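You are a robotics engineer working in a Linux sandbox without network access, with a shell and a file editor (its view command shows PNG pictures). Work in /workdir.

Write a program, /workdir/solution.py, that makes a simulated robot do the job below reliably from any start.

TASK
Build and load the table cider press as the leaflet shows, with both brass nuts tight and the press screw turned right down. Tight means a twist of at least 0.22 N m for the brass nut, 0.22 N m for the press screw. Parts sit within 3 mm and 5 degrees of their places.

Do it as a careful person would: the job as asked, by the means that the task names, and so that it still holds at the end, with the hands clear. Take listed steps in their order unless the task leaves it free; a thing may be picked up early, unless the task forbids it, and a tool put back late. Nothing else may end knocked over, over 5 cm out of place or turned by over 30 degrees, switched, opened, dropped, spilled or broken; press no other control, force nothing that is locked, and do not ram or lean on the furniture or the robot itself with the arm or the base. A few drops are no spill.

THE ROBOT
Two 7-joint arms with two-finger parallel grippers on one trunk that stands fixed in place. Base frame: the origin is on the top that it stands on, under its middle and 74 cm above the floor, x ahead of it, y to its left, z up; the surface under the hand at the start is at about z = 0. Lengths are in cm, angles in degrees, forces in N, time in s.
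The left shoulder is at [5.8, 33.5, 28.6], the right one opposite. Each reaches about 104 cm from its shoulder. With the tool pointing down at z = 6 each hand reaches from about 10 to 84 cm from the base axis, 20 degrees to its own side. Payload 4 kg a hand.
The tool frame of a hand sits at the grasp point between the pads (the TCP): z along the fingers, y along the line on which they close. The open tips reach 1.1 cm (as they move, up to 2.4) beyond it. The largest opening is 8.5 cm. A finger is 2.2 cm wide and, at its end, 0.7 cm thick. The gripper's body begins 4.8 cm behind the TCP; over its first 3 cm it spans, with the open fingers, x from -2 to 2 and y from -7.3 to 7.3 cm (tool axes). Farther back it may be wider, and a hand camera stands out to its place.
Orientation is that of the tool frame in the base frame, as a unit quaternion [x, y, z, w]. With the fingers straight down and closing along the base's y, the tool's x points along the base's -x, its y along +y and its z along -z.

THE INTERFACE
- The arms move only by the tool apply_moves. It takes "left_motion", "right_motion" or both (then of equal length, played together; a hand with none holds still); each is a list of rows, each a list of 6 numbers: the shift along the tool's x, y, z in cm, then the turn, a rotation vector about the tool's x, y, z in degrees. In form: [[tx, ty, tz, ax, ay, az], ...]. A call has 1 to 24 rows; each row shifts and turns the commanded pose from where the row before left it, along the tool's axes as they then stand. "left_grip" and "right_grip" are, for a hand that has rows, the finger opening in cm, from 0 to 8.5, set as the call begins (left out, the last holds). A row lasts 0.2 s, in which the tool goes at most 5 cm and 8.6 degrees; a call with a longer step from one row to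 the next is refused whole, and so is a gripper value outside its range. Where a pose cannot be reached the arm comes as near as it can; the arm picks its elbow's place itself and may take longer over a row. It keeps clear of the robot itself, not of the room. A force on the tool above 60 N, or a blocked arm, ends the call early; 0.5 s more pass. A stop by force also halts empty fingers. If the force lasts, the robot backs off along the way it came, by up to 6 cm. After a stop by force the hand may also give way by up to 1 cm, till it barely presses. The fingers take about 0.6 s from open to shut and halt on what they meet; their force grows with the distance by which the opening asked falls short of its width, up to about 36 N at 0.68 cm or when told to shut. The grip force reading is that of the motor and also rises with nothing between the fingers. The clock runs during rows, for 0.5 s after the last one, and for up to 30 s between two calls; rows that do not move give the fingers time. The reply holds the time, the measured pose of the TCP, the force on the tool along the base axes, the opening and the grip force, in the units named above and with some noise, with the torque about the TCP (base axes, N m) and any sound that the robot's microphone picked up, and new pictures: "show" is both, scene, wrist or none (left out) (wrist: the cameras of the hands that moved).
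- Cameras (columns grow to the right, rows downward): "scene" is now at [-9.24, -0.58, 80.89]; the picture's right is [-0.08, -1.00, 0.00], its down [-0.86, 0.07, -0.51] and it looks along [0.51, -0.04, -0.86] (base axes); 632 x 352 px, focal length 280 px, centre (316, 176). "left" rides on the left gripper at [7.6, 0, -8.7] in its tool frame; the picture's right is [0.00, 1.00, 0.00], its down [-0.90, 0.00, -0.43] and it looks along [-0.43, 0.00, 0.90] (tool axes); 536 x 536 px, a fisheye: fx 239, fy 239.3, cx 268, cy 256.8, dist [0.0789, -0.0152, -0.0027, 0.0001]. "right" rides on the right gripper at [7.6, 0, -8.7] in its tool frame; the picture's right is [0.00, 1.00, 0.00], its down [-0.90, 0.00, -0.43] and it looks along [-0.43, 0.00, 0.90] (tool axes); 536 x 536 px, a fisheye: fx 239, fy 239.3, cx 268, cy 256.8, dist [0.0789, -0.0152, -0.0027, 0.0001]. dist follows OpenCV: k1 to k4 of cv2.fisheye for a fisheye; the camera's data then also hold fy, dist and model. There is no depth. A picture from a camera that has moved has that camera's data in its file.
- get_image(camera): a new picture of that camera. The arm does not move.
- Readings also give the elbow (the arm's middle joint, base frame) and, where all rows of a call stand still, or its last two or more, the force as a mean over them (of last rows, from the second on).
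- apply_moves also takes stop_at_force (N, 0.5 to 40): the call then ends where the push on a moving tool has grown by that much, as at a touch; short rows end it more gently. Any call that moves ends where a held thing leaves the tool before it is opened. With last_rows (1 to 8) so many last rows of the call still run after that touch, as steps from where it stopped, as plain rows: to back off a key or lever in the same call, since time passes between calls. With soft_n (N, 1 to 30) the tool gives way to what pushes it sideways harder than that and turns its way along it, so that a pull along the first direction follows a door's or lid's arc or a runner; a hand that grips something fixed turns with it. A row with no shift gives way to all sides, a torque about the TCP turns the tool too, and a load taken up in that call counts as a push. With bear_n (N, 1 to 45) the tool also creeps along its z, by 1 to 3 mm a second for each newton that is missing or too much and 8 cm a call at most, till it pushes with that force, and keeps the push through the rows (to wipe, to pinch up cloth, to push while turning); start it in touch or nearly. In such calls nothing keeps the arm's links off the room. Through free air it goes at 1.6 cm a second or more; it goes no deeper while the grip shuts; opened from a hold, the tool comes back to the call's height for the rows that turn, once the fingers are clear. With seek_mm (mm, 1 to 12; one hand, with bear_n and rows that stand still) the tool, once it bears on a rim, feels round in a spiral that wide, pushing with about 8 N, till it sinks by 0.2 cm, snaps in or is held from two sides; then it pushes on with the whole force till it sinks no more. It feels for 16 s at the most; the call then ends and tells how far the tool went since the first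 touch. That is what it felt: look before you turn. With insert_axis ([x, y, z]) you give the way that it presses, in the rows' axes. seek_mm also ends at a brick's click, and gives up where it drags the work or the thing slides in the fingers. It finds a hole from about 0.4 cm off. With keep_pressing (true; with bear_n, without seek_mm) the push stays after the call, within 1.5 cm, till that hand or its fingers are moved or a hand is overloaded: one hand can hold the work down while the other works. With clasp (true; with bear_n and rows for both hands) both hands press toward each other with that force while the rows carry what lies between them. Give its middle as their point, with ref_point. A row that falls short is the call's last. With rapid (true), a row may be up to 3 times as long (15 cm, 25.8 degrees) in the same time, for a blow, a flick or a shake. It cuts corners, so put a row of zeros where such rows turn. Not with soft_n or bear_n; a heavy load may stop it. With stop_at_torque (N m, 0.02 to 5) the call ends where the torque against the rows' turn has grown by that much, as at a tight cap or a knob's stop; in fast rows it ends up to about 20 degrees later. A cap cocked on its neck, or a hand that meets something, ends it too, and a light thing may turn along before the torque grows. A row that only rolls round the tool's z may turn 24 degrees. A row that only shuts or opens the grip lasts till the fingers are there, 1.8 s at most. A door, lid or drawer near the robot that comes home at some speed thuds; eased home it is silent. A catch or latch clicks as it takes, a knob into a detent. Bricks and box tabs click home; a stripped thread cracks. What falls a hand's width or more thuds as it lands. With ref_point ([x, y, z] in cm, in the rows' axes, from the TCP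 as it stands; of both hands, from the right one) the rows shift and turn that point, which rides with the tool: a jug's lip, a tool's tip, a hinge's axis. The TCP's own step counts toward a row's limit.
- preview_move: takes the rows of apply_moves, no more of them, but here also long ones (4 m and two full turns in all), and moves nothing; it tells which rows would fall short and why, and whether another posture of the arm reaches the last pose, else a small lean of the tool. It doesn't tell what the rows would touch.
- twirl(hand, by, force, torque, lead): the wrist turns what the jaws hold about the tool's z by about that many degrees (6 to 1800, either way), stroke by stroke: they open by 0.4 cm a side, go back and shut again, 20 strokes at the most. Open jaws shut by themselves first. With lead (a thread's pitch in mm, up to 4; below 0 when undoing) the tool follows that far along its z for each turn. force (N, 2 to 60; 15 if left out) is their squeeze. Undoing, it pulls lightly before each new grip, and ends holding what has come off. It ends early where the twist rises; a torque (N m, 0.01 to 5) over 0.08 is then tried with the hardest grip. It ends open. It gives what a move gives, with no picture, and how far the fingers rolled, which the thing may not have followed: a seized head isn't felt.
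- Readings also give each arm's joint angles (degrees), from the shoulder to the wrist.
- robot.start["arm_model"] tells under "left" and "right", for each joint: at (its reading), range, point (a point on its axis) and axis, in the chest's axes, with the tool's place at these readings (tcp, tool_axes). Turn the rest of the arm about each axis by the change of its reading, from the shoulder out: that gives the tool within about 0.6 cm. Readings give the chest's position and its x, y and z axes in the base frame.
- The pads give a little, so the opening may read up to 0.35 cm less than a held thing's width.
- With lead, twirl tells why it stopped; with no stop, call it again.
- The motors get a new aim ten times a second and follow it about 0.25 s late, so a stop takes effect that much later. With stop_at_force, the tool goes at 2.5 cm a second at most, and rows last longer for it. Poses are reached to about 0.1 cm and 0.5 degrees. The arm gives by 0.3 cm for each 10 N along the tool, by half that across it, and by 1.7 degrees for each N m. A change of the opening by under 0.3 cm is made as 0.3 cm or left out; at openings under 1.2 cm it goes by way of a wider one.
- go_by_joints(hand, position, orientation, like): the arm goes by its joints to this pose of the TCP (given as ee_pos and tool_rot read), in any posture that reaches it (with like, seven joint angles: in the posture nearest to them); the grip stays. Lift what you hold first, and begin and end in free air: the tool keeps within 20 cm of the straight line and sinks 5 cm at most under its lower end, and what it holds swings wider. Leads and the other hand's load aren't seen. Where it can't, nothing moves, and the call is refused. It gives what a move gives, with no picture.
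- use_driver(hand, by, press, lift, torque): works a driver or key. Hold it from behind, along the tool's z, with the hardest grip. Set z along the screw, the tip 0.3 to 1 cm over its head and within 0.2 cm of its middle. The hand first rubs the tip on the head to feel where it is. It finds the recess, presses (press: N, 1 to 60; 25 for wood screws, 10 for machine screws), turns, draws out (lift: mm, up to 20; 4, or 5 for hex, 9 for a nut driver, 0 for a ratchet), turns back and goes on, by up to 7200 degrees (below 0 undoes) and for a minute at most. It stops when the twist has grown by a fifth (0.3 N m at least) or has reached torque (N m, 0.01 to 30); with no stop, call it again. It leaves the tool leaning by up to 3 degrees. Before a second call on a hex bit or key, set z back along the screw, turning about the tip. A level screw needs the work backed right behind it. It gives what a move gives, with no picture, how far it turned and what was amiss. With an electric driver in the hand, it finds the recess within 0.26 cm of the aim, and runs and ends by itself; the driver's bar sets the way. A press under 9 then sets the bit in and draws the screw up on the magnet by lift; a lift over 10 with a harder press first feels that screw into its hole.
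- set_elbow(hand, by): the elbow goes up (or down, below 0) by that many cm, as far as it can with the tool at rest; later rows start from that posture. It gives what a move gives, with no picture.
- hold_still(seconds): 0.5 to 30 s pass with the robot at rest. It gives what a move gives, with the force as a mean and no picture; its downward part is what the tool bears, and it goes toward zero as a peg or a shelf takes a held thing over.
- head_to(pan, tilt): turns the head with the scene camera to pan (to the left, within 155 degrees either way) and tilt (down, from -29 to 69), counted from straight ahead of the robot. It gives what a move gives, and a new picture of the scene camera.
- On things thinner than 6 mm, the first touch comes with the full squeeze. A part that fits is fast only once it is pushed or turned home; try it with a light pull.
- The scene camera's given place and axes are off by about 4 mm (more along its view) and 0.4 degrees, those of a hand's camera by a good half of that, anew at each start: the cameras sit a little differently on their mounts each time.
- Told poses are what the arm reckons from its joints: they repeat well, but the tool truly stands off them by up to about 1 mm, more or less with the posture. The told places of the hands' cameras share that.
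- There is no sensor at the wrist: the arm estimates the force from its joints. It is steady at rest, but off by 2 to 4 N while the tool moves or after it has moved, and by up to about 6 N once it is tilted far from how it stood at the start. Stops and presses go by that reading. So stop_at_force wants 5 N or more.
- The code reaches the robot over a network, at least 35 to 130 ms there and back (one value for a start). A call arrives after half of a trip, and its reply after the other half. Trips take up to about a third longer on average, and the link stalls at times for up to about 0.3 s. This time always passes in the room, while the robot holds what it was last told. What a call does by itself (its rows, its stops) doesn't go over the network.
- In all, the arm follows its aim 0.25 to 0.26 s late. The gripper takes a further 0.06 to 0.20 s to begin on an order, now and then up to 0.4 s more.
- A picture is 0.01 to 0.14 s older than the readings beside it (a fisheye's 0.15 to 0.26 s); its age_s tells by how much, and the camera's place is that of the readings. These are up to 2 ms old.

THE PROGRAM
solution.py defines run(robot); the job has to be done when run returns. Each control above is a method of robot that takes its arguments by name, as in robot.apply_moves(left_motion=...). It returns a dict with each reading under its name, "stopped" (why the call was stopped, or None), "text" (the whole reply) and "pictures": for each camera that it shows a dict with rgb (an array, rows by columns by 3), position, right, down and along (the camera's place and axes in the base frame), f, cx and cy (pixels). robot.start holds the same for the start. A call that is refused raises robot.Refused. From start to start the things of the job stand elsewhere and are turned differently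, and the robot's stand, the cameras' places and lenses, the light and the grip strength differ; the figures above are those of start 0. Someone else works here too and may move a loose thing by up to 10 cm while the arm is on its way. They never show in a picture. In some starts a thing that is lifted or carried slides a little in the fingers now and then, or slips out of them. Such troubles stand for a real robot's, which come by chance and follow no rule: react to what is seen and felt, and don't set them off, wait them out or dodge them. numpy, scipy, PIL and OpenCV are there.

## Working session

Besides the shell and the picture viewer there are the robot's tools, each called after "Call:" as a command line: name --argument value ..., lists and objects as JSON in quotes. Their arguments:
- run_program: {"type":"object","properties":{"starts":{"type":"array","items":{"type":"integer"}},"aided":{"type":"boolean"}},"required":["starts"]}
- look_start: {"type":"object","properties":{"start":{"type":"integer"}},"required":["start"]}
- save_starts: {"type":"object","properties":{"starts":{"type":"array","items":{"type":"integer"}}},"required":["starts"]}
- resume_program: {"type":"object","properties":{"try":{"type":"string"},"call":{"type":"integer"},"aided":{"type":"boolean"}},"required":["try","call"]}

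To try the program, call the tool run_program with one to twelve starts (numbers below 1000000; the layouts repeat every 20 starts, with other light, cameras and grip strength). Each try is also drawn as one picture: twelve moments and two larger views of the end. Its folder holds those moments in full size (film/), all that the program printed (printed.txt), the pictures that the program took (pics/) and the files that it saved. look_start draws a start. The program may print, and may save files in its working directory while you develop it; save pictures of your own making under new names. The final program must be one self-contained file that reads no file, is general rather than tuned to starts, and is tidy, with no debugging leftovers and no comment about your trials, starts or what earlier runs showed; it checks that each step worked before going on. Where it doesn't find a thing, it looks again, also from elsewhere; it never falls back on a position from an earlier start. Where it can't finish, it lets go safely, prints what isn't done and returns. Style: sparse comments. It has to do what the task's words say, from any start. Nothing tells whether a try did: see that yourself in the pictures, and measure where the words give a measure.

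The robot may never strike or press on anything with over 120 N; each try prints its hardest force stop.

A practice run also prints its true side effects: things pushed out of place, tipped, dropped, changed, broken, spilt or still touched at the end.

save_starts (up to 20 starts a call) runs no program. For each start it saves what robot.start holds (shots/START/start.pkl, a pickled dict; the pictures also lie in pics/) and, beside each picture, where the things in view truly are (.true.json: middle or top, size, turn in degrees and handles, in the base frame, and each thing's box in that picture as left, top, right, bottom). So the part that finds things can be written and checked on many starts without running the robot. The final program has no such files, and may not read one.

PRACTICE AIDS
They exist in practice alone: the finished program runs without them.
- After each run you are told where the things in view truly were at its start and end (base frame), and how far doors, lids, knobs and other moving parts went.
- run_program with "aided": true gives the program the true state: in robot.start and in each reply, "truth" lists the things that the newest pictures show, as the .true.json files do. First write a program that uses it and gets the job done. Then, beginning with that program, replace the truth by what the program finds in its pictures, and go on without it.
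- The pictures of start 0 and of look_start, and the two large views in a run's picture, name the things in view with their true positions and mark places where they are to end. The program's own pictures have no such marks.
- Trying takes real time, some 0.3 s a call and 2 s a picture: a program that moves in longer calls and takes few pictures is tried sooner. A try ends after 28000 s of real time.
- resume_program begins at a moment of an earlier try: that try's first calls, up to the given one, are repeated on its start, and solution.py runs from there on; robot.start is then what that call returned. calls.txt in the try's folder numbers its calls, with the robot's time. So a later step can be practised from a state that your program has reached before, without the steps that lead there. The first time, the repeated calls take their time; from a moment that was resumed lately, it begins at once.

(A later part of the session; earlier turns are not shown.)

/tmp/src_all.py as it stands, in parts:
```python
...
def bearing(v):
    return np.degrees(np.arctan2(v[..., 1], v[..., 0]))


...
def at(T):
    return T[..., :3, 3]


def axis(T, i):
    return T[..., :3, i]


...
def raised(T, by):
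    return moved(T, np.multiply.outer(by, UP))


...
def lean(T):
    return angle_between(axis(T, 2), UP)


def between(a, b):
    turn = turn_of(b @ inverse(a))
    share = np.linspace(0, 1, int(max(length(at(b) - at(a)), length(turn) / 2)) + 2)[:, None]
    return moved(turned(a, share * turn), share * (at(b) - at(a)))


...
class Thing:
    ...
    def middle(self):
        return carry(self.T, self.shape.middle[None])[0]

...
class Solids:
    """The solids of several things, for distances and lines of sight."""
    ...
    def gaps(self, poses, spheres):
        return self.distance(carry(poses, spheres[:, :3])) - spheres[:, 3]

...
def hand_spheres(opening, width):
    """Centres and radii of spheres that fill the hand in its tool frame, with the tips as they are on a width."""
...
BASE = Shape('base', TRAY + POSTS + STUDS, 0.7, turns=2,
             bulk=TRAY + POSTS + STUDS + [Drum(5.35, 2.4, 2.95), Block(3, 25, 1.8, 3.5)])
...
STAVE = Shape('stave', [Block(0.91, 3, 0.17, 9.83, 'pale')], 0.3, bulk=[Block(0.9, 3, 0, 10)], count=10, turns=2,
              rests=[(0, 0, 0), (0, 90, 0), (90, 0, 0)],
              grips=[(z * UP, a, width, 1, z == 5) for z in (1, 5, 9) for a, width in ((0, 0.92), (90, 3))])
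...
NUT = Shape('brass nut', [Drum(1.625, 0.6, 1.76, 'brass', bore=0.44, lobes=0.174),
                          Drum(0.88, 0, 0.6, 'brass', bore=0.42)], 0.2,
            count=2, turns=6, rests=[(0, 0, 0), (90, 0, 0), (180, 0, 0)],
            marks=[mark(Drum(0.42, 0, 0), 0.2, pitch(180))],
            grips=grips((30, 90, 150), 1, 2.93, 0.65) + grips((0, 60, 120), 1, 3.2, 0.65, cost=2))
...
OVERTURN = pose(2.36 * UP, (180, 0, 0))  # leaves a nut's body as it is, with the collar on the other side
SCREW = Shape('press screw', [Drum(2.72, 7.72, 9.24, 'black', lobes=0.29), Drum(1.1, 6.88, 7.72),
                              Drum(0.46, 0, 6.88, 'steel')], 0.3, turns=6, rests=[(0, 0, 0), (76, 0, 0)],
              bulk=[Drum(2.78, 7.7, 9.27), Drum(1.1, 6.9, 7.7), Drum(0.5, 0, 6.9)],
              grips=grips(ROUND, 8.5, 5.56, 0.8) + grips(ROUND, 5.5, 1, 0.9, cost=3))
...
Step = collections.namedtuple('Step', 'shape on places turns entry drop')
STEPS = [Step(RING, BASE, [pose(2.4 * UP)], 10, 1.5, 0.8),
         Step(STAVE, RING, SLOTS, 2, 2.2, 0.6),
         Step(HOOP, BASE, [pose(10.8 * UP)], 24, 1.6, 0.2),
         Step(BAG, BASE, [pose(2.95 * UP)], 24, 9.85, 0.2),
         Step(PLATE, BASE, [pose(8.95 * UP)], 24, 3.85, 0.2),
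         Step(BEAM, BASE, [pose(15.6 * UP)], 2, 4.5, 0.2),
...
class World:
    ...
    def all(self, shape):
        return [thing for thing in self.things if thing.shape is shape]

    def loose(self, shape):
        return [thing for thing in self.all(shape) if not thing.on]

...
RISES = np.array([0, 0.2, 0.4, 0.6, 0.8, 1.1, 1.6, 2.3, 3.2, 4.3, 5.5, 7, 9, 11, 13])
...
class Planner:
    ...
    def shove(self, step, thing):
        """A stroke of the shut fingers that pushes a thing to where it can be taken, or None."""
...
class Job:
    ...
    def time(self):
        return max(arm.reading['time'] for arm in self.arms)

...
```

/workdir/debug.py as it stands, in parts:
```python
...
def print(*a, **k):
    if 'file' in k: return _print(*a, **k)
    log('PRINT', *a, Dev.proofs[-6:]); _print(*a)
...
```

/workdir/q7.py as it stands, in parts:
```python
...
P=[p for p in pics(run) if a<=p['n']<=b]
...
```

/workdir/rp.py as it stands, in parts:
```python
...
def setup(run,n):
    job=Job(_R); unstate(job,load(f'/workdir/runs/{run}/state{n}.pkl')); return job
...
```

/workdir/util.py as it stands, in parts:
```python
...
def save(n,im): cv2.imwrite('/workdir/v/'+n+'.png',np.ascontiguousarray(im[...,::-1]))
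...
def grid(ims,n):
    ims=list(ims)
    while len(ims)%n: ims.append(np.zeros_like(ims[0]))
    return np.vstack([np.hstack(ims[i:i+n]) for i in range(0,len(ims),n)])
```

```bash
cd /workdir; cat x22.py; cat runs/022_start101/log.txt | cut -c1-220 | head -150; cat runs/022_start101/printed.txt | head -40
```

```text
class Skip(Exception): pass
def truth_list():
    tr = Dev.truth or []
    if isinstance(tr, dict): tr = tr.get('things') or [t for v in tr.values() for t in (v['things'] if isinstance(v, dict) else v)]
    return tr
def ring_report(job):
    W = job.world; B = W.all(BASE)[0].T; ring = W.all(RING)[0]
    log('RING est', at(ring.local)[:2] * 10, wrap(bearing(axis(ring.local, 0)), 36), 'base', vec(B))
    S = np.array([t['centre'] for t in truth_list() if 'stave' in t['name']])
    if len(S):
        S = carry(inverse(B), S); i = length((S[:, None] - at(SLOTS)) * FLAT).argmin(1); e = (S - at(SLOTS)[i])[:, :2] * 10
        J = np.zeros((len(S), 2, 3)); J[:, 0, 0] = J[:, 1, 1] = 1; J[:, :, 2] = np.radians(1) * 10 * np.cross(UP, at(SLOTS)[i])[:, :2]
        log('   true staves vs est base', np.linalg.lstsq(J.reshape(-1, 3), e.ravel(), rcond=None)[0], 'each', length(e).round(1))
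    log('   true', [(t['name'], t['centre'], t.get('turn'), t.get('tilt')) for t in truth_list() if 'ring' in t['name'] or 'base' in t['name']])
wrap_method(Job, 'drag', lambda j, p, by: (ring_report(j), log('DRAG', p.arm.side, p.grasp.thing.middle, by)))
wrap_method(Job, 'true_up', None, lambda j, r, b: (ring_report(j), log('TRUED'), checkpoint(j)))
def experiment(job):
    key = np.array(job.robot.start['pictures']['left']['position']); W = job.world
    rings = np.array([[29.72, 26.89, 44.9], [34.68, 18.21, 43.55], [33.17, 21.15, 37.48], [41.38, 39.24, 34.93], [35.4, 16.33, 37.65], [48.64, 35.76, 37.29]])
    k = length(rings - key).argmin()
    job.insist(job.survey)
    if length(rings[k] - key) < .1:
        for step in STEPS[:2]: job.insist(job.carry_out, step)
        if job.time > 900: return
        for n in range(1 + k % 2):
            plan = next(filter(None, (job.planner.best(list(job.planner.grasps(s)), [Seat(STAVE, s.T)], job.arms, job.arm) for s in W.seated(STAVE)[4 + n * 3:])))
            out = unit((plan.grasp.thing.middle - at(W.all(BASE)[0].T)) * FLAT)
            job.drag(plan, 0.6 * np.cross(UP, out) * (-1) ** (k // 2))
        job.insist(job.true_up)
        job.insist(job.carry_out, STEPS[2]); job.look_over(at(W.all(BASE)[0].T)[None] * FLAT, 34); ring_report(job)
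        return
    for step in STEPS[5:7]: job.insist(job.carry_out, step)
    base, nut = W.all(BASE)[0], STEPS[7]
    call = Arm.call
    def no_twirl(self, control, **k):
        if control == 'twirl': raise Skip()
        return call(self, control, **k)
    Arm.call = no_twirl; tighten = job.tighten
    def t2(thing):
        try: tighten(thing)
        except Skip: job.tight.append(thing)
    job.tighten = t2
    if len([t for t in W.loose(NUT) if t.trust > .6 and lean(t.T) < 20]) == 2:
        log('FLIP ON STUD')
        job.insist(job.bring, Step(NUT, BASE, [raised(nut.places[0] @ OVERTURN, -1.3)], 24, 2.1, 0.5))
        a = W.seated(NUT)[0]; other = W.loose(NUT)[0]
        W.things.remove(a); log('FLIP ON MAT')
        job.insist(job.bring, Step(NUT, BASE, [inverse(base.T) @ W.laid(Thing(NUT, other.T @ OVERTURN)).T], 24, 0, 0.2))
        b = W.seated(NUT)[0]; b.attach(None); b.T = W.laid(Thing(NUT, b.T @ OVERTURN)).T
        a.local = nut.places[0]; W.things.append(a)
    log('NUTS')
    job.insist(job.carry_out, nut); checkpoint(job); log('END')
[8 22]    call set_elbow {'by': 20} [49.29  0.89 30.01] F [-1.4, -0.3, 0.4] T [0.13, -0.31, -0.09] o 8.53 j7 -113.7  ['right hand out of reach, approached as far as the arm can: row 1']
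[12 33]    call set_elbow {'by': 20} [49.42 -3.   29.86] F [-0.2, 0.0, 0.4] T [-0.11, 0.04, -0.1] o 8.53 j7 -123.9  ['left hand out of reach, approached as far as the arm can: row 1']
[15 39]    call set_elbow {'by': 20} [48.22  0.13 30.02] F [0.0, 0.5, 0.3] T [-0.19, -0.11, 0.02] o 8.53 j7 -10.2  ['left hand out of reach, approached as far as the arm can: row 1']
[18 46]    call set_elbow {'by': 20} [51.65 -0.23 29.94] F [-0.8, 0.6, -1.5] T [-0.17, -0.06, -0.01] o 8.53 j7 112.5  ['left hand out of reach, approached as far as the arm can: row 1']
[40 86] SURVEY [array([-0.1 ,  0.09,  0.16, -0.11, -0.09, -0.03]), array([ 0.12,  0.05,  0.11, -0.42, -0.06, -0.04])] missing ['screw holder'] 
      base [49.9 -1.1 11.2] 0.77  
      mat [53.4  2.5  0.6] 1.00  
      foot ring [ 62.5 -27.3   2.3] 0.79  
      top hoop [ 89.3 -17.4   2.2] 0.80  
      pulp bag [76.9 -4.6  5.2] 0.69  
      pressing plate [ 77.2 -36.    3.1] 0.71  
      beam [61.8 11.   2.2] 0.80  
      rack [24.1 17.   2.2] 0.78  
      rack [30.4 23.3  2.2] 0.76  
      stave [43.9 28.6  6.2] 0.60  
      stave [39.8 40.5  6.2] 0.75  
      stave [48.2 29.   6.2] 0.55  
      stave [39.4 18.8  6.2] 0.68  
      stave [21.8 23.7  6.2] 0.56  
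      stave [26.7 18.6  6.2] 0.61  
      stave [26.9 26.9  6.2] 0.61  
      stave [32.8 29.5  6.2] 0.73  
      stave [19.4 29.2  6.2] 0.69  
      stave [25.9 24.8  6.2] 0.56  
      brass nut [37.7 28.6  2.1] 0.80  
      brass nut [35.4 33.9  2.1] 0.76  
      washer [32.3 40.6  2.2] 0.61  
      washer [28.  36.4  2.2] 0.55  
      press screw [46.3 22.9  5.8] 0.50 
[40 86] BRING beam
[40 86]  plan left 5.33 [61.83 11.01  2.2 ] w 3.4 tilt 0.0 0.0 to [49.91 -1.12 17.8 ] 
[43 107]  confirm [ 0.07 -0.07 -0.  ] [('beam', 0.87)] err [ 0.   -0.07  0.  ] lean 0.0/0
[43 107]  plan left 4.35 [61.9  10.93  2.2 ] w 3.4 tilt 0.0 0.0 to [49.91 -1.12 17.8 ] 
[45 110]  confirm [0.02 0.01 0.  ] [('beam', 0.74)] err [ 0.02 -0.06  0.  ] lean 0.0/0
[49 116]  picked 3.4
[51 120]  sight hold [0. 0. 0.] [-0. -0.  0.] seat [-0.  0.  0.] [0.73, 0.4, 0.24, 0.13, 0.16, 0.72] err [ 0.06 -0.09  0.03] lean 0.2/1
[54 124]  sight hold [ 0.  0. -0.] [0. 0. 0.] seat [-0.02  0.01  0.  ] [0.71, 0.35, 0.26, 0.14, 0.12, 0.81] err [-0.03 -0.06 -0.05] lean 0.3/0
[57 131]  release at [-0.02 -0.01 -0.01] F [0.0, 0.9, 5.9]
[60 135]  seated [ 0.11 -0.06  0.  ] [('beam', 0.68)] err [ 0.1  -0.07 -0.  ] lean 0.0/0
[60 135] BRING washer
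[60 135]  plan left 3.46 [32.31 40.63  2.2 ] w 2.6 tilt 0.0 0.0 to [42.13  6.69 19.  ] 
[62 141]  confirm [-0.07 -0.03 -0.  ] [('asher', 0.97), ('stave', 0.88), ('stave', 0.81)] err [ 0.04 -0.1  -0.  ] lean 0.0/0
[62 141]  plan left 3.37 [32.24 40.6   2.2 ] w 2.6 tilt 0.0 0.0 to [42.13  6.69 19.  ] 
[64 145]    call set_elbow {'by': 20} [32.21 40.62  9.07] F [-0.2, 0.6, 0.2] T [-0.12, 0.08, 0.03] o 4.43 j7 2.7  ['left hand out of reach, approached as far as the arm can: row 1']
[65 146]  confirm [-0.01  0.02 -0.  ] [('asher', 0.87), ('stave', 0.9), ('stave', 0.81)] err [ 0.03 -0.09 -0.  ] lean 0.0/0
[69 153]  picked 2.6
[71 158]  sight hold [-0. -0.  0.] [-0.  0.  0.] seat [-0.02  0.01  0.  ] [0.62, 0.55, 0.27, 0.1, 0.12, 0.79] err [-0.03 -0.03  0.04] lean 0.2/0
[74 162]  sight hold [-0.  0.  0.] [-0. -0.  0.] seat [-0.   -0.04 -0.  ] [0.63, 0.59, 0.27, 0.18, 0.09, 0.77] err [-0.01 -0.07  0.01] lean 0.4/1
[77 167]  release at [ 0.04 -0.01  0.7 ] F [0.0, 0.3, -0.8]
[80 170]  seated [0.02 0.03 0.  ] [('asher', 0.78)] err [ 0.03 -0.11  0.  ] lean 0.0/0
[80 170] BRING washer
[80 170]  plan left 4.07 [28.03 36.38  2.2 ] w 2.6 tilt 12.0 12.0 to [57.65 -8.91 19.  ] 
[82 175]  confirm [-0.01 -0.02 -0.  ] [('asher', 0.98), ('stave', 0.88), ('stave', 0.74), ('stave', 0.87), ('stave', 0.73)] err [-14.08  29.56 -16.8 ] lean 0.0/0
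[82 175]  plan left 4.12 [28.02 36.36  2.2 ] w 2.6 tilt 12.0 12.0 to [57.65 -8.91 19.  ] 
[84 178]    call set_elbow {'by': 20} [28.24 36.68  9.01] F [0.1, 0.4, 0.2] T [0.03, 0.2, -0.03] o 4.43 j7 3.1  ['left hand out of reach, approached as far as the arm can: row 1']
[85 179]  confirm [ 0.    0.02 -0.  ] [('asher', 0.85), ('stave', 0.8), ('stave', 0.88), ('stave', 0.72), ('stave', 0.88), ('stave', 0.73)] err [-14.08  29.58 -16.8 ] lean 0.0/0
[89 187]  picked 2.6
[91 193]  sight hold [-0. -0. -0.] [0. 0. 0.] seat [ 0.05 -0.01  0.  ] [0.46, 0.14, 0.14, 0.11, 0.13, 0.73] err [ 15.42 -15.73   5.98] lean 0.3/0
[94 197]  sight hold [ 0. -0.  0.] [0. 0. 0.] seat [-0.01 -0.    0.  ] [0.61, 0.18, 0.06, 0.12, 0.02, 0.72] err [ 15.59 -15.75   3.47] lean 0.4/0
[97 200]    call apply_moves {'stop_at_force': 6.5} [57.71 -8.37 23.35] F [0.4, 0.5, -1.7] T [-0.26, 0.14, -0.1] o 2.6 j7 -111.0 stopped in row 4 (left hand): the force on the tool changed by as much []
[98 203]  release at [0.   0.06 0.6 ] F [-0.9, 2.4, -1.1]
[101 207]  seated [-0.01  0.05  0.  ] [('asher', 0.76)] err [ 15.58 -15.58  -0.  ] lean 0.0/0
[101 207] FLIP ON STUD
[101 207] BRING brass nut
[101 207]  plan
[101 207] FREE brass nut
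[131 296]    call set_elbow {'by': 20} [ 61.7  -23.57  21.17] F [-2.0, 0.4, 0.2] T [-0.1, -0.34, -0.04] o 8.53 j7 -89.5  ['right hand out of reach, approached as far as the arm can: row 1']
[140 311] REVIEW (array([48, -2]), 58) missing ['screw holder'] foot ring [ 62.5 -27.3   2.3] 0.79 ; top hoop [ 89.2 -17.4   2.2] 0.80 ; pulp bag [77.  -4.7  5.2] 0.69 ; pressing plate [ 77.2 -36.    3.2] 0.71 ; stave [4
[140 311] PRINT Trying again: no way to take the brass nut where it was [('stave', 0.83), ('stave', 0.74), ('stave', 0.72), ('screw', 0.5), ('s nut', 0.7), ('s nut', 0.77)]
[140 311] BRING brass nut
[140 311]  plan
[140 311] FREE brass nut
[152 363]    call set_elbow {'by': 20} [17.87 14.31 21.36] F [-1.1, -1.3, -0.4] T [0.0, -0.18, -0.04] o 8.53 j7 63.6  ['right hand out of reach, approached as far as the arm can: row 1']
[178 410] REVIEW (array([48, -2]), 58) missing ['screw holder'] foot ring [ 62.5 -27.2   2.3] 0.79 ; top hoop [ 89.2 -17.4   2.2] 0.80 ; pulp bag [76.9 -4.6  5.2] 0.69 ; pressing plate [ 77.2 -36.    3.2] 0.71 ; stave [4
[178 410] PRINT Trying again: no way to take the brass nut where it was [('stave', 0.71), ('stave', 0.66), ('stave', 0.69), ('screw', 0.47), ('s nut', 0.64), ('s nut', 0.63)]
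[178 410] BRING brass nut
[178 410]  plan
[178 410] FREE brass nut
[181 450]    call apply_moves {'stop_at_force': 6.5} [34.04 35.1   3.84] F [-0.3, -0.7, -1.3] T [-0.09, 0.07, -0.09] o 0.0 j7 123.9  ['heard: thud']
[182 451]    call apply_moves {} [34.95 34.6   3.83] F [-1.2, -0.4, -1.9] T [-0.05, -0.07, -0.15] o 0.0 j7 122.4  ['heard: thud']
[183 453] PRINT Trying again: no way to take the brass nut where it was [('stave', 0.71), ('stave', 0.66), ('stave', 0.69), ('screw', 0.47), ('s nut', 0.64), ('s nut', 0.63)]
[191 466] REVIEW (array([33.16, 35.19]), 22) missing ['screw holder', 'stave'] foot ring [ 62.5 -27.2   2.3] 0.79 ; top hoop [ 89.2 -17.4   2.2] 0.80 ; pulp bag [76.9 -4.6  5.2] 0.69 ; pressing plate [ 77.2 -36.    3.2] 
[191 466] BRING brass nut
[191 466]  plan left 27.18 [31.38 34.87  2.08] w 2.93 tilt 24.0 24.0 to [55.56 17.34  2.08] SPOT
[194 485]  confirm [ 0.04 -0.03 -0.  ] [('s nut', 0.51), ('s nut', 0.53), ('s nut', 0.52), ('s nut', 0.46), ('s nut', 0.51), ('ollar', None), ('ollar', 0.09), ('stave', 0.85), ('stave', 0.79), ('stave', 0.87), ('stave', 
[194 485]  plan left 26.59 [31.42 34.84  2.08] w 2.93 tilt 0.0 0.0 to [55.56 17.34  2.08] SPOT
[196 492]  confirm [-0.04  0.01 -0.  ] [('s nut', 0.72), ('s nut', 0.7), ('s nut', 0.72), ('s nut', 0.46), ('s nut', 0.39), ('ollar', None), ('ollar', 0.06), ('stave', 0.85), ('stave', 0.78), ('stave', 0.87), ('stave', 0
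[200 499]  picked 2.96
[202 505]  sight hold [-0. -0.  0.] [-0. -0. -0.] seat [0. 0. 0.] [0.81, 0.71, 0.14, 0.07, 0.35] 
[205 508]  sight hold [-0.  0. -0.] [ 0. -0.  0.] seat [0. 0. 0.] [0.82, 0.69, 0.11, 0.1, 0.28] 
[208 511]  release at [ 0.   -0.08  0.02] F [-1.2, 1.1, 1.6]
[211 515]  seated [ 0.07 -0.02  0.  ] [('s nut', 0.81)] 
[211 515]  plan left 23.83 [55.62 17.31  2.08] w 2.93 tilt 0.0 0.0 to [55.56 17.34  2.08] SPOT
[213 521]  confirm [ 0.05 -0.09 -0.  ] [('s nut', 0.88), ('s nut', 0.86), ('s nut', 0.84), ('s nut', 0.49), ('ollar', None), ('ollar', 0.08), ('screw', 0.46)] 
[213 521]  plan left 23.86 [55.67 17.22  2.08] w 2.93 tilt 0.0 0.0 to [55.56 17.34  2.08] SPOT
[215 526]  confirm [-0.05  0.05  0.04] [('s nut', 0.77), ('s nut', 0.86), ('s nut', 0.76), ('s nut', 0.62), ('s nut', 0.39), ('ollar', None), ('ollar', 0.1), ('screw', 0.44)] 
[219 533]  picked 2.96
[221 535]  sight hold [-0.  0.  0.] [-0.  0.  0.] seat [0. 0. 0.] [0.71, 0.53, 0.34, 0.19, 0.36] 
[224 539]  sight hold [-0. -0. -0.] [0. 0. 0.] seat [0. 0. 0.] [0.59, 0.48, 0.13, 0.09, 0.21] 
[227 542]  release at [ 0.09 -0.03  0.06] F [-1.2, 0.7, 3.1]
[230 546]  seated [ 0.18 -0.03  0.  ] [('s nut', 0.81)] 
[230 546]  plan left 23.82 [55.73 17.31  2.08] w 2.93 tilt 0.0 0.0 to [55.56 17.34  2.08] SPOT
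[232 552]  confirm [-0.01 -0.06 -0.  ] [('s nut', 0.87), ('s nut', 0.86), ('s nut', 0.86), ('s nut', 0.57), ('s nut', 0.69), ('ollar', None), ('ollar', 0.03), ('screw', 0.49)] 
[232 552]  plan left 23.86 [55.73 17.25  2.08] w 2.93 tilt 0.0 0.0 to [55.56 17.34  2.08] SPOT
[234 558]  confirm [ 0.01  0.01 -0.  ] [('s nut', 0.82), ('s nut', 0.86), ('s nut', 0.83), ('s nut', 0.6), ('s nut', 0.39), ('ollar', None), ('ollar', 0.07), ('screw', 0.41)] 
[238 565]  picked 2.96
[240 567]  sight hold [0. 0. 0.] [-0.  0. -0.] seat [0. 0. 0.] [0.71, 0.61, 0.15, 0.11, 0.29] 
[243 570]  sight hold [ 0. -0.  0.] [ 0.  0. -0.] seat [0. 0. 0.] [0.72, 0.52, 0.1, 0.1, 0.28] 
[246 574]  release at [0.03 0.01 0.01] F [-1.1, 1.0, 2.3]
[249 577]  seated [0.1  0.03 0.  ] [('s nut', 0.8)] 
[249 577] PRINT Trying again: the brass nut cannot be held in a way that fits [('s nut', 0.8)]
[249 577] BRING brass nut
[249 577]  plan left 23.83 [55.66 17.36  2.08] w 2.93 tilt 0.0 0.0 to [55.56 17.34  2.08] SPOT
[251 583]  confirm [ 0.04 -0.03 -0.  ] [('s nut', 0.87), ('s nut', 0.86), ('s nut', 0.86), ('s nut', 0.52), ('s nut', 0.68), ('ollar', None), ('ollar', 0.02), ('screw', 0.47)] 
[251 583]  plan left 23.86 [55.69 17.33  2.08] w 2.93 tilt 0.0 0.0 to [55.56 17.34  2.08] SPOT
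[253 589]  confirm [-0.03  0.02 -0.  ] [('s nut', 0.81), ('s nut', 0.86), ('s nut', 0.81), ('s nut', 0.57), ('s nut', 0.42), ('ollar', None), ('ollar', 0.08), ('screw', 0.42)] 
[257 596]  picked 2.92
[259 598]  sight hold [-0. -0. -0.] [-0. -0.  0.] seat [0. 0. 0.] [0.66, 0.52, 0.13, 0.16, 0.27] 
[262 601]  sight hold [-0. -0.  0.] [0. 0. 0.] seat [0. 0. 0.] [0.57, 0.58, 0.19, 0.12, 0.28] 
[265 605]    call apply_moves {'stop_at_force': 6.5} [55.49 17.33  4.02] F [-0.9, 0.2, 0.5] T [-0.2, 0.15, -0.13] o 2.92 j7 -112.8 stopped in row 2 (left hand): the force on the tool changed by as much []
[265 605]  release at [-0.07 -0.01  0.02] F [-0.9, 0.2, 0.5]
[268 609]  seated [-0.03 -0.03  0.  ] [('s nut', 0.83)] 
[268 609]  plan left 23.83 [55.53 17.3   2.08] w 2.93 tilt 0.0 0.0 to [55.56 17.34  2.08] SPOT
[270 615]  confirm [ 0.04 -0.03 -0.  ] [('s nut', 0.89), ('s nut', 0.88), ('s nut', 0.86), ('s nut', 0.56), ('s nut', 0.66), ('ollar', None), ('ollar', 0.02), ('screw', 0.48)] 
[270 615]  plan left 23.87 [55.57 17.27  2.08] w 2.93 tilt 0.0 0.0 to [55.56 17.34  2.08] SPOT
[272 621]  confirm [-0.01  0.01  0.  ] [('s nut', 0.82), ('s nut', 0.83), ('s nut', 0.83), ('s nut', 0.59), ('s nut', 0.39), ('ollar', None), ('ollar', 0.1), ('screw', 0.4)] 
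[276 628]  picked 2.92
[278 630]  sight hold [ 0. -0.  0.] [-0.  0.  0.] seat [0. 0. 0.] [0.75, 0.52, 0.12, 0.19, 0.35] 
[281 634]  sight hold [-0. -0.  0.] [0. 0. 0.] seat [0. 0. 0.] [0.74, 0.36, 0.12, 0.21, 0.31] 
[284 637]  release at [ 0.04 -0.05 -0.08] F [-1.2, 1.2, 1.1]
[287 641]  seated [ 0.06 -0.03  0.  ] [('s nut', 0.81)] 
[287 641]  plan left 23.83 [55.62 17.3   2.08] w 2.93 tilt 0.0 0.0 to [55.56 17.34  2.08] SPOT
[289 647]  confirm [ 0.06 -0.05 -0.  ] [('s nut', 0.89), ('s nut', 0.88), ('s nut', 0.87), ('s nut', 0.55), ('s nut', 0.69), ('ollar', None), ('ollar', 0.01), ('screw', 0.48)] 
[289 647]  plan left 23.86 [55.68 17.25  2.08] w 2.93 tilt 0.0 0.0 to [55.56 17.34  2.08] SPOT
[291 653]  confirm [-0.03  0.04 -0.  ] [('s nut', 0.76), ('s nut', 0.8), ('s nut', 0.76), ('s nut', 0.56), ('s nut', 0.42), ('ollar', None), ('ollar', 0.09), ('screw', 0.4)] 
[295 660]  picked 2.96
[297 662]  sight hold [-0.  0. -0.] [0. 0. 0.] seat [0. 0. 0.] [0.79, 0.59, 0.15, 0.12, 0.3] 
[300 665]  sight hold [-0.  0. -0.] [0. 0. 0.] seat [0. 0. 0.] [0.75, 0.64, 0.09, 0.12, 0.25] 
[303 668]  release at [0.08 0.01 0.  ] F [-0.5, 0.4, 1.1]
[306 672]  seated [ 0.14 -0.    0.  ] [('s nut', 0.85)] 
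[306 672] PRINT Trying again: the brass nut cannot be held in a way that fits [('s nut', 0.85)]
[306 672] BRING brass nut
[306 672]  plan left 23.83 [55.7  17.33  2.08] w 2.93 tilt 0.0 0.0 to [55.56 17.34  2.08] SPOT
[308 679]  confirm [ 0.01 -0.01 -0.  ] [('s nut', 0.86), ('s nut', 0.88), ('s nut', 0.86), ('s nut', 0.52), ('ollar', None), ('ollar', 0.03), ('screw', 0.51)] 
[308 679]  plan left 23.86 [55.7  17.32  2.08] w 2.93 tilt 0.0 0.0 to [55.56 17.34  2.08] SPOT
[310 684]  confirm [-0.03  0.02  0.04] [('s nut', 0.79), ('s nut', 0.85), ('s nut', 0.79), ('s nut', 0.62), ('s nut', 0.4), ('ollar', None), ('ollar', 0.1), ('screw', 0.46)] 
[314 691]  picked 2.96
[316 693]  sight hold [-0.  0. -0.] [-0.  0. -0.] seat [0. 0. 0.] [0.8, 0.59, 0.09, 0.15, 0.24] 
[319 697]  sight hold [0. 0. 0.] [0. 0. 0.] seat [0. 0. 0.] [0.68, 0.55, 0.09, 0.06, 0.29] 
[322 700]  release at [0.03 0.   0.09] F [-0.6, 1.4, 3.3]
Trying again: no way to take the brass nut where it was
Trying again: no way to take the brass nut where it was
Trying again: no way to take the brass nut where it was
Trying again: the brass nut cannot be held in a way that fits
Trying again: the brass nut cannot be held in a way that fits
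Trying again: the brass nut cannot be held in a way that fits
Trying again: the brass nut cannot be held in a way that fits
Trying again: the brass nut cannot be held in a way that fits
Trying again: the brass nut cannot be held in a way that fits
Trying again: the brass nut cannot be held in a way that fits
Trying again: the brass nut cannot be held in a way that fits
Trying again: the brass nut cannot be held in a way that fits
Trying again: the brass nut cannot be held in a way that fits
Trying again: the brass nut cannot be held in a way that fits
Trying again: the brass nut cannot be held in a way that fits
Trying again: the brass nut cannot be held in a way that fits
Stopping: the brass nut cannot be held in a way that fits
Not done: foot ring, 0 of 1 in place
Not done: stave, 0 of 10 in place
Not done: top hoop, 0 of 1 in place
Not done: pulp bag, 0 of 1 in place
Not done: pressing plate, 0 of 1 in place
Not done: brass nut, 0 of 2 in place
Not done: press screw, 0 of 1 in place
```

```bash
cd /workdir; ls runs/022_start101 | head; sed -n 176,184p runs/022_start101/calls.txt | cut -c1-300; cat src/20_shapes.py | sed -n 120,206p; cat rp.py q7.py q8.py
```

```text
calls.txt
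film
film.png
final.pkl
log.txt
pics
printed.txt
solution.py
state101.pkl
state140.pkl
176 406.8 s apply_moves
177 408.7 s apply_moves
178 409.7 s apply_moves
179 443.0 s apply_moves
180 447.0 s apply_moves
181 450.2 s apply_moves
182 451.3 s apply_moves
183 452.9 s apply_moves
184 455.8 s apply_moves
    """A shape at a pose. It moves along with what it is on: another thing or a hand."""

    def __init__(self, shape, T, flat=False, trust=1, on=None):
        self.shape, self.local, self.flat, self.trust, self.on = shape, T, flat, trust, on

    @property
    def T(self):
        return self.on.T @ self.local if self.on else self.local

    @T.setter
    def T(self, T):
        self.local = inverse(self.on.T) @ T if self.on else T

    def attach(self, on):
        self.on, self.T = on, self.T

    @property
    def middle(self):
        return carry(self.T, self.shape.middle[None])[0]

    @property
    def hull(self):
        return carry(self.T, self.shape.hull)


class Solids:
    """The solids of several things, for distances and lines of sight."""

    def __init__(self, things, bulk=False):
        tables = [thing.shape.bulk if bulk else thing.shape.seen for thing in things]
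        table = np.vstack(tables)
        inward = np.repeat(inverse(np.array([thing.T for thing in things])), [len(t) for t in tables], 0)
        self.inward, self.half = moved(inward, -table[:, :3]), table[:, None, 3:6]
        self.radius, self.bore, self.lobes = table[:, 6:].T[..., None]

    def distance(self, points, beyond=12):
        flat = points.reshape(-1, 3)
        middle = (flat.min(0) + flat.max(0)) / 2
        outside = (abs(carry(self.inward, middle[None])) - self.half).clip(0)
        near = length(outside)[:, 0] < length(flat - middle).max() + beyond
        q = carry(self.inward[near], flat)
        d = abs(q) - self.half[near]
        out = length(q[..., :2])
        drum = self.radius[near, 0] < 1e3
        d[drum, :, 0] = np.maximum(out - self.radius[near], np.where(self.bore[near], self.bore[near] - out, -9))[drum]
        d[drum, :, 1] = -9
        return (length(d.clip(0)) + d.max(-1).clip(max=0)).min(0, initial=beyond).reshape(points.shape[:-1])

    def gaps(self, poses, spheres):
        return self.distance(carry(poses, spheres[:, :3])) - spheres[:, 3]

    def hides(self, points, eye):
        start = carry(self.inward, points)
        way = carry(self.inward, eye[None]) - start + 1e-9
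        ends = [(sign * (self.half - 0.02) - start) / way for sign in (-1, 1)]
        a, b, c = [(u[..., :2] * v[..., :2]).sum(-1) for u, v in ((way, way), (start, way), (start, start))]
        outer, inner = [np.sqrt((b * b - a * (c - r * r)).clip(0)) / a
                        for r in (self.radius - self.lobes - 0.02, self.bore + 0.02)]
        enter = np.maximum(np.minimum(*ends).max(-1), -b / a - outer).clip(0)
        leave = np.minimum(np.maximum(*ends).min(-1), -b / a + outer).clip(max=1)
        hollow = (np.minimum(leave, -b / a + inner) - np.maximum(enter, -b / a - inner)).clip(0)
        return (leave - enter - hollow > 0.002).any(0)


def finger_tip(opening):
    return np.sqrt(5.714 ** 2 - (opening / 2 - 0.492) ** 2) - 3.234


def finger_outlines(opening):
    """Corners of the convex pieces of the gripper that its own camera sees, in the tool frame."""
    y, z = opening / 2, finger_tip(opening)
    pieces = ([(1.15, y, z), (1.15, y + 0.75, z), (1.15, y, z - 3.9), (0.9, y + 1.4, z - 1.7), (0.9, y + 2, z - 3.9)],
              [(2, y + 0.2, z - 3.9), (2, y + 1.6, z - 3.6), (1.4, y + 3.3, z - 4.5), (2, 9, -4.5), (2, 0.5, -7)],
              [(4, 0, -6.5), (2, 0, -6), (2, 9, -6), (4, 9, -9), (4, 0, -9)])
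    return [np.vstack([np.multiply(piece, [x, side, 1]) for x in (-1, 1)]) for piece in pieces for side in (-1, 1)]


def hand_spheres(opening, width):
    """Centres and radii of spheres that fill the hand in its tool frame, with the tips as they are on a width."""
    y, z = opening / 2, finger_tip(width)
    half = [(x, y + 0.37, z - back, 0.37) for x in (-0.78, 0, 0.78) for back in (0.37, 1, 1.6)]
    half += [(x, y + out, z - back, r) for x in (-0.5, 0.5) for out, back, r in ((0.65, 2.5, 0.7), (1.7, 5.3, 2))]
    half += [(0, y + 1.2, z - 3.7, 1.25), (0, y / 2 + 2.6, -4.6, 2.2), (0, 4.1 + 0.28 * y, -6.7, 2.5),
             (0, 1.8, -6.7, 2.5), (5.5, 2, -15.2, 3.7)]
    middle = [(0, 0, z - 5.4, 1.6), (5, 0, -9.5, 2.9), (8.3, 0, -10, 3.2), (0, 0, -11, 4.8)]
    middle += [(0, 0, -back, 5.2) for back in (16, 21, 26, 31)]
    return np.vstack([half, np.multiply(half, [1, -1, 1, 1]), middle])
# offline replay helpers for dev runs
from dev import *
import json
from PIL import Image
RESUME=''
_d=open('/workdir/debug.py').read(); exec(_d[:_d.index('def true_near')].replace("def log(","def _log("))
_S=survey(20)[0]['start']
class _R: start=_S; Refused=Exception
def camtool(p):
    u,_,v=np.linalg.svd(np.column_stack([p[k] for k in ('right','down','along')])); T=np.eye(4); T[:3,:3]=u@v; T[:3,3]=p['position']; return T
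_a=Arm(_R,'left'); CAM=inverse(_a.T)@camtool(_S['pictures']['left'])
def pics(run):
    out=[]
    for f in sorted(glob.glob(f'/workdir/runs/{run}/pics/*.json')):
        if 'true' in f or 'scene' in f: continue
        p=json.load(open(f)); p['file']=f[:-5]; p['side']=f[:-5].split('_')[-1]; p['n']=int(os.path.basename(f).split('_')[0]); p['tool']=camtool(p)@inverse(CAM); out.append(p)
    return sorted(out,key=lambda p:p['n'])
def setup(run,n):
    job=Job(_R); unstate(job,load(f'/workdir/runs/{run}/state{n}.pkl')); return job
def view_of(job,p,opening):
    a=[x for x in job.arms if x.side==p['side']][0]; r=dict(a.reading); r[a.side+'_ee_pos']=at(p['tool']); r[a.side+'_tool_rot']=Rotation.from_matrix(p['tool'][:3,:3]).as_quat(); r[a.side+'_opening']=opening; a.reading=r
    q=dict(p); q['rgb']=np.array(Image.open(p['file']+'.png').convert('RGB'))
    for k in ('position','right','down','along'): q[k]=np.array(q[k])
    return View(q,a.mount,p['tool'],opening)
def first_state(run): return min(int(os.path.basename(f)[5:-4]) for f in glob.glob(f'/workdir/runs/{run}/state*.pkl'))
def survey_views(run,n=16):
    job=setup(run,first_state(run)); P=[p for p in pics(run) if p['n']>0][:n]
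    return job,[view_of(job,p,8.5) for p in P]
def truth0(run):
    f=sorted(glob.glob(f'/workdir/runs/{run}/pics/*scene*.true.json'))
    return json.load(open(f[0])) if f else None
def by_call(run):
    """pictures by call number"""
    C=[l.split() for l in open(f'/workdir/runs/{run}/calls.txt')]; P={p['n']:p for p in pics(run)}; out={}; k=0
    for c in C:
        k+=3 if c[-1]=='set_elbow' else 1
        if k in P: out[int(c[0])]=P[k]
    return out
from rp import *
import sys
run=sys.argv[1]; a,b=int(sys.argv[2]),int(sys.argv[3])
P=[p for p in pics(run) if a<=p['n']<=b]
for p in P: print(p['n'],p['side'][0],at(p['tool']).round(1),round(180-float(lean(p['tool']))),p.get('time'),end=' | ')
from rp import *
import sys
from PIL import Image
def crop(p,pt,r=45,s=320):
    q=dict(p); 
    for k in ('position','right','down','along'): q[k]=np.array(q[k])
    import util
    uv=util.proj(q,np.array(pt,float)); im=np.array(Image.open(p['file']+'.png').convert('RGB'))
    M=np.array([[s/2/r,0,s/2-uv[0]*s/2/r],[0,s/2/r,s/2-uv[1]*s/2/r]]); o=cv2.warpAffine(im,M,(s,s),flags=cv2.INTER_CUBIC)
    cv2.putText(o,str(p['n']),(5,20),0,.7,(0,255,255),2); return o
if __name__=='__main__':
    P={p['n']:p for p in pics('021_start101')}
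    L=[(455,(35.7,34.3,2)),(457,(35.7,34.3,2)),(474,(35.7,31.9,2)),(491,(34.1,31.2,2)),(508,(32.9,30.1,2)),(510,(32.9,30.1,2)),(516,(57.6,-8.9,25)),(520,(57.6,-8.9,23)),(526,(57.6,-8.9,21)),(528,(42.1,6.7,21)),(547,(42.1,6.7,20)),(551,(57.6,-8.9,21)),(554,(57.6,-8.9,21)),(572,(57.6,-8.9,20)),(574,(57.6,-8.9,20)),(598,(57.6,-8.9,20))]
    save('a',grid([crop(P[n],pt,55) for n,pt in L],4))
```

```bash
cd /workdir; cat > s1.py <<'EOF'
from rp import *
job=setup('022_start101',140); W=job.world; P=job.planner
base=W.all(BASE)[0]; nut=STEPS[7]
step=Step(NUT, BASE, [raised(nut.places[0] @ OVERTURN, -1.3)], 24, 2.1, 0.5)
for t in W.loose(STAVE)+W.loose(NUT)+W.loose(SCREW): print(t.shape.name,t.middle.round(1),round(t.trust,2))
import time
for th in W.loose(NUT):
    t=time.time(); s=P.shove(step,th); print(time.time()-t)
    if s:
        print(s.cost,s.arm.side,at(s.start),at(s.end),180-lean(s.start),axis(s.start,0),axis(s.start,1))
        hand=hand_spheres(0,0); path=np.vstack([raised(s.start,RISES),between(s.start,s.end),raised(s.end,RISES)])
        for o in W.loose(STAVE):
            g=Solids([o],bulk=True).gaps(path,hand); 
            if g.min()<3: print('  ',o.middle.round(1),g.min().round(2),hand[g.min(0).argmin()], g.min(1).argmin(), len(path))
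EOF
OMP_NUM_THREADS=1 python3 s1.py; OMP_NUM_THREADS=1 python3 q7.py 022_start101 170 230; grep -n "180\|181" runs/022_start101/calls.txt | head -3
```

```text
stave [43.8 28.6  6.2] 0.6
stave [39.7 40.4  6.2] 0.75
stave [48.2 29.   6.2] 0.55
stave [39.4 18.8  6.2] 0.68
stave [21.7 23.6  6.2] 0.56
stave [26.7 18.6  6.2] 0.61
stave [26.8 26.9  6.2] 0.61
stave [32.7 29.5  6.2] 0.73
stave [19.4 29.2  6.2] 0.69
stave [25.9 24.8  6.2] 0.56
brass nut [37.7 28.7  2.1] 0.8
brass nut [35.4 33.9  2.1] 0.76
press screw [46.4 22.9  5.8] 0.5
94.61842012405396
127.29594397544861
170 r [ 85.8 -20.4  18.6] 30 None | 173 r [ 67.4 -20.2  21.2] 0 None | 175 r [ 62.2 -25.3  21.2] 0 None | 177 r [ 45.6 -13.6  21.1] 0 None | 179 r [30.2 -3.6 21.2] 0 None | 181 r [16.5  5.3 21.1] 0 None | 185 r [17.8 14.4 21.3] 0 None | 187 r [27.8 24.3 21.2] 0 None | 189 r [40.5 11.6 21.2] 0 None | 191 r [49.6 -2.1 26.2] 0 None | 193 r [ 58.5 -14.   21.3] 0 None | 195 r [70.6  2.8 19.5] 15 None | 198 r [ 77.5 -11.7  19.6] 15 None | 200 r [ 76.6 -32.8  19.6] 15 None | 202 r [ 69.  -36.9  21.2] 0 None | 204 r [ 86.3 -21.7  18.7] 30 None | 208 l [30.4 39.7 21.3] 0 None | 210 l [42.2 30.7 21.3] 0 None | 212 l [55.7 21.7 21.2] 0 None | 220 l [41.6 33.9 22.2] 0 None | 222 l [40.9 47.4 22.4] 0 None | 224 l [24.9 49.3 22.2] 0 None | 226 l [25.4 38.1 22.3] 0 None | 230 l [31.6 28.6 16. ] 24 None | 86:86 181.7 s apply_moves
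180:180 447.0 s apply_moves
181:181 450.2 s apply_moves
```

```bash
cd /workdir; ls runs/022_start101/film runs/022_start101/pics | head -30; ls runs/022_start101/pics | grep -n "^21[0-9]\|^22[0-9]"; cat debug.py | head -80
```

```text
runs/022_start101/film:
00_0s.png
01_51s.png
02_103s.png
03_167s.png
04_270s.png
05_482s.png
06_662s.png
07_957s.png
08_1125s.png
09_1391s.png
10_1626s.png
11_1831s.png

runs/022_start101/pics:
000_left.json
000_left.png
000_right.json
000_right.png
000_scene.json
000_scene.png
005_right.json
005_right.png
008_right.json
008_right.png
012_right.json
012_right.png
018_left.json
018_left.png
022_left.json
169:210_left.json
170:210_left.png
171:212_left.json
172:212_left.png
173:220_left.json
174:220_left.png
175:222_left.json
176:222_left.png
177:224_left.json
178:224_left.png
179:226_left.json
180:226_left.png


# ======== dev only
import pickle, time, os, traceback
np.set_printoptions(precision=2, suppress=True, linewidth=220)
NAMES = {s.name: s for s in FIXTURES + PARTS + (MAT,)}
OBST = dict(table=TABLE, mast=MAST, column=COLUMN, stick=STICK)
class Dev: n = 0; t = 0; job = None; truth = None; pics = 0
def log(*a):
    with open('log.txt', 'a') as f: print(f'[{Dev.n} {Dev.t:.0f}]', *[round(float(x), 2) if isinstance(x, (float, np.floating)) else x for x in a], file=f)
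def state(job):
    W = job.world; L = []
    for t in W.things:
        n = t.shape.name if isinstance(t.shape, Shape) else ([k for k, v in OBST.items() if v is t.shape] or [t.shape.bulk])[0]
        L.append((n, t.local, t.flat, t.trust, None if not t.on else t.on.side if isinstance(t.on, Arm) else W.things.index(t.on) if t.on in W.things else None))
    return dict(things=L, mounts=[a.mount.copy() for a in job.arms], arm=job.arm.side, width=job.arm.width, stood=job.stood, tight=[W.things.index(t) for t in job.tight], leaflet=W.leaflet)
def unstate(job, S):
    W = job.world; W.things = []
    for n, T, fl, tr, on in S['things']:
        if isinstance(n, str): sh = NAMES.get(n) or OBST[n]
        else: sh = Obstacle([Block(.1, .1, -1, 0)]); sh.bulk = n
        W.things.append(Thing(sh, T, fl, tr))
    A = {a.side: a for a in job.arms}
    for t, row in zip(W.things, S['things']):
        if isinstance(row[4], str): t.on = A[row[4]]; t.on.load = t; t.on.width = S['width']
        elif row[4] is not None: t.on = W.things[row[4]]
    for a, m in zip(job.arms, S['mounts']): a.mount[:] = m
    job.arm = A[S['arm']]; job.stood = S['stood']; job.tight = [W.things[i] for i in S['tight']]; job.planner.unseen = []; W.leaflet = S.get('leaflet', W.leaflet)
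def true_near(thing):
    tr = Dev.truth
    if not tr: return ''
    if isinstance(tr, dict): tr = tr.get('things') or [t for v in tr.values() for t in (v['things'] if isinstance(v, dict) else v)]
    c = [t for t in tr if thing.shape.name.split()[-1] in t['name']]
    if not c: return ''
    t = min(c, key=lambda t: length(thing.middle - t['centre']))
    return f"err {(thing.middle - t['centre']).round(2)} lean {float(lean(thing.T)):.1f}/{t.get('tilt')}"
class Spy:
    def __init__(s, r): s.r = r; s.start = r.start; s.Refused = r.Refused
    def __getattr__(s, name):
        def f(**k):
            out = getattr(s.r, name)(**k); Dev.n += 1; Dev.t = out.get('time', Dev.t)
            side = k.get('hand') or ('left' if 'left_motion' in k else 'right')
            if out.get('pictures'): Dev.truth = out.get('truth'); Dev.pics += 1
            extra = [x for x in out['text'].split('\n') if x and not x.startswith(('left_', 'right_', 'time', 'chest', 'head', 'hardest', 'stops so', 'stopped')) and 'joints allow' not in x and 'picture' not in x and 'age_s' not in x]
            if out['stopped'] or extra or name != 'apply_moves' or 'bear_n' in k:
                log('   call', name, {a: b for a, b in k.items() if 'motion' not in a and a not in ('hand', 'insert_axis')}, np.array(out[side + '_ee_pos']), 'F', out[side + '_ft_force'], 'T', out[side + '_ft_torque'], 'o', out[side + '_opening'], 'j7', out[side + '_joint angles'][6], (out['stopped'] or '')[:(70 if name == 'apply_moves' else 300)], [e[:200] for e in extra])
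            return out
        return f
def wrap_method(cls, name, before=None, after=None):
    old = getattr(cls, name)
    def new(self, *a, **k):
        b = before(self, *a, **k) if before else None
        r = old(self, *a, **k)
        if after: after(self, r, b, *a, **k)
        return r
    setattr(cls, name, new)
_proof = proof
def proof(thing, views, others, new=False):
    r = _proof(thing, views, others, new); Dev.proofs.append((thing.shape.name[-5:], None if r is None else round(float(r), 2))); return r
Dev.proofs = []
def clear(*a, **k): Dev.proofs = []
def checkpoint(job, *a):
    pickle.dump(state(job), open(f'state{Dev.n}.pkl', 'wb'))
def vec(T): return np.r_[at(T), turn_of(T)]
wrap_method(Job, 'bring', lambda j, step: (checkpoint(j), log('BRING', step.shape.name)))
wrap_method(Job, 'tighten', lambda j, t: (checkpoint(j), clear(), log('TIGHTEN', t.shape.name, vec(t.T))), lambda j, r, b, t: log('tight', vec(t.T), Dev.proofs))
wrap_method(World, 'track', lambda w, t, v, s: t.T, lambda w, r, b, t, v, s: log(' track', t.shape.name, vec(t.T), 'moved', at(t.T) - at(b), 'score', r, 'base', vec(w.all(BASE)[0].T)))
wrap_method(Job, 'survey', None, lambda j, r, b: log('SURVEY', [a.mount for a in j.arms], 'missing', [s.name for s in j.world.missing(FIXTURES + PARTS)], *[f'\n      {t.shape.name} {t.middle.round(1)} {t.trust:.2f} {"" if t.flat else round(float(lean(t.T)))}' for t in j.world.things if isinstance(t.shape, Shape)]))
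wrap_method(World, 'review', None, lambda w, r, b, views, region: log('REVIEW', region, 'missing', [s.name for s in w.missing(FIXTURES + PARTS)], *[f'{t.shape.name} {t.middle.round(1)} {t.trust:.2f} {"" if t.flat else round(float(lean(t.T)))};' for t in w.things if isinstance(t.shape, Shape) and not t.on and t.shape in PARTS]))
wrap_method(Planner, 'fetch', None, lambda p, r, b, *a: log(' plan', *([] if not r else [r.arm.side, r.cost, r.grasp.thing.middle, 'w', r.grasp.width, 'tilt', 180 - lean(r.grasp.tool()), 180 - lean(r.grasp.tool(r.seat.T)), 'to', r.seat.middle, '' if r.seat.on else 'SPOT'])))
wrap_method(Job, 'confirm', lambda j, t, v: (clear(), t.middle)[1], lambda j, r, b, t, v: log(' confirm', t.middle - b, Dev.proofs, true_near(t)))
wrap_method(Job, 'pick', None, lambda j, r, b, *a: (log(' picked', j.arm.opening), checkpoint(j)))
wrap_method(Job, 'sight', lambda j, s, *a: (clear(), j.arm.load.local, s.T)[1:], lambda j, r, b, s, *a: log(' sight hold', vec(j.arm.load.local @ inverse(b[0]))[3:], at(j.arm.load.local) - at(b[0]), 'seat', at(s.T) - at(b[1]), [p[1] for p in Dev.proofs], true_near(j.arm.load)))
wrap_method(Job, 'release', lambda j, s, o: (clear(), log(' release at', j.arm.load.middle - s.middle, 'F', j.arm.reading[j.arm.side + '_ft_force']), j.arm.load)[2], lambda j, r, b, s, o: log(' seated', b.middle - s.middle, Dev.proofs, true_near(b)))
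_print = print
def print(*a, **k):
    if 'file' in k: return _print(*a, **k)
    log('PRINT', *a, Dev.proofs[-6:]); _print(*a)
def run(robot):
    job = Dev.job = Job(Spy(robot)); t0 = time.time()
```

```bash
cd /workdir; cat > s2.py <<'EOF'
from rp import *
from PIL import Image
ims=[np.array(Image.open(f'runs/022_start101/{f}').convert('RGB').resize((536,536) if 'pics' in f else (536,400))) for f in ('pics/208_left.png','pics/220_left.png','pics/222_left.png','pics/226_left.png')]
save('a',grid(ims,2))
job=setup('022_start101',140); W=job.world
for t in W.loose(STAVE): print(t.middle.round(1), bearing(axis(t.T,0)).round())
EOF
OMP_NUM_THREADS=1 python3 s2.py; grep "^\[191" runs/022_start101/log.txt | head -1; cat runs/022_start101/printed.txt | tail -8
```

```text
[43.8 28.6  6.2] 38.0
[39.7 40.4  6.2] 126.0
[48.2 29.   6.2] 107.0
[39.4 18.8  6.2] 123.0
[21.7 23.6  6.2] 156.0
[26.7 18.6  6.2] 155.0
[26.8 26.9  6.2] 45.0
[32.7 29.5  6.2] 129.0
[19.4 29.2  6.2] 71.0
[25.9 24.8  6.2] 44.0
[191 466] REVIEW (array([33.16, 35.19]), 22) missing ['screw holder', 'stave'] foot ring [ 62.5 -27.2   2.3] 0.79 ; top hoop [ 89.2 -17.4   2.2] 0.80 ; pulp bag [76.9 -4.6  5.2] 0.69 ; pressing plate [ 77.2 -36.    3.2] 0.71 ; stave [43.8 28.6  6.2] 0.60 ; stave [48.2 29.   6.2] 0.55 ; stave [39.4 18.8  6.2] 0.68 ; stave [21.7 23.7  6.2] 0.56 ; stave [26.7 18.6  6.2] 0.61 ; stave [26.8 26.9  6.2] 0.61 ; stave [32.7 29.5  6.2] 0.73 ; stave [19.4 29.2  6.2] 0.69 ; stave [25.8 24.8  6.2] 0.56 ; brass nut [37.6 28.7  2.1] 0.80 ; press screw [46.4 22.9  5.8] 0.50 ; stave [45.6 14.   7.6] 0.39 143; brass nut [31.4 34.9  2.1] 0.74 ;
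Stopping: the brass nut cannot be held in a way that fits
Not done: foot ring, 0 of 1 in place
Not done: stave, 0 of 10 in place
Not done: top hoop, 0 of 1 in place
Not done: pulp bag, 0 of 1 in place
Not done: pressing plate, 0 of 1 in place
Not done: brass nut, 0 of 2 in place
Not done: press screw, 0 of 1 in place
```

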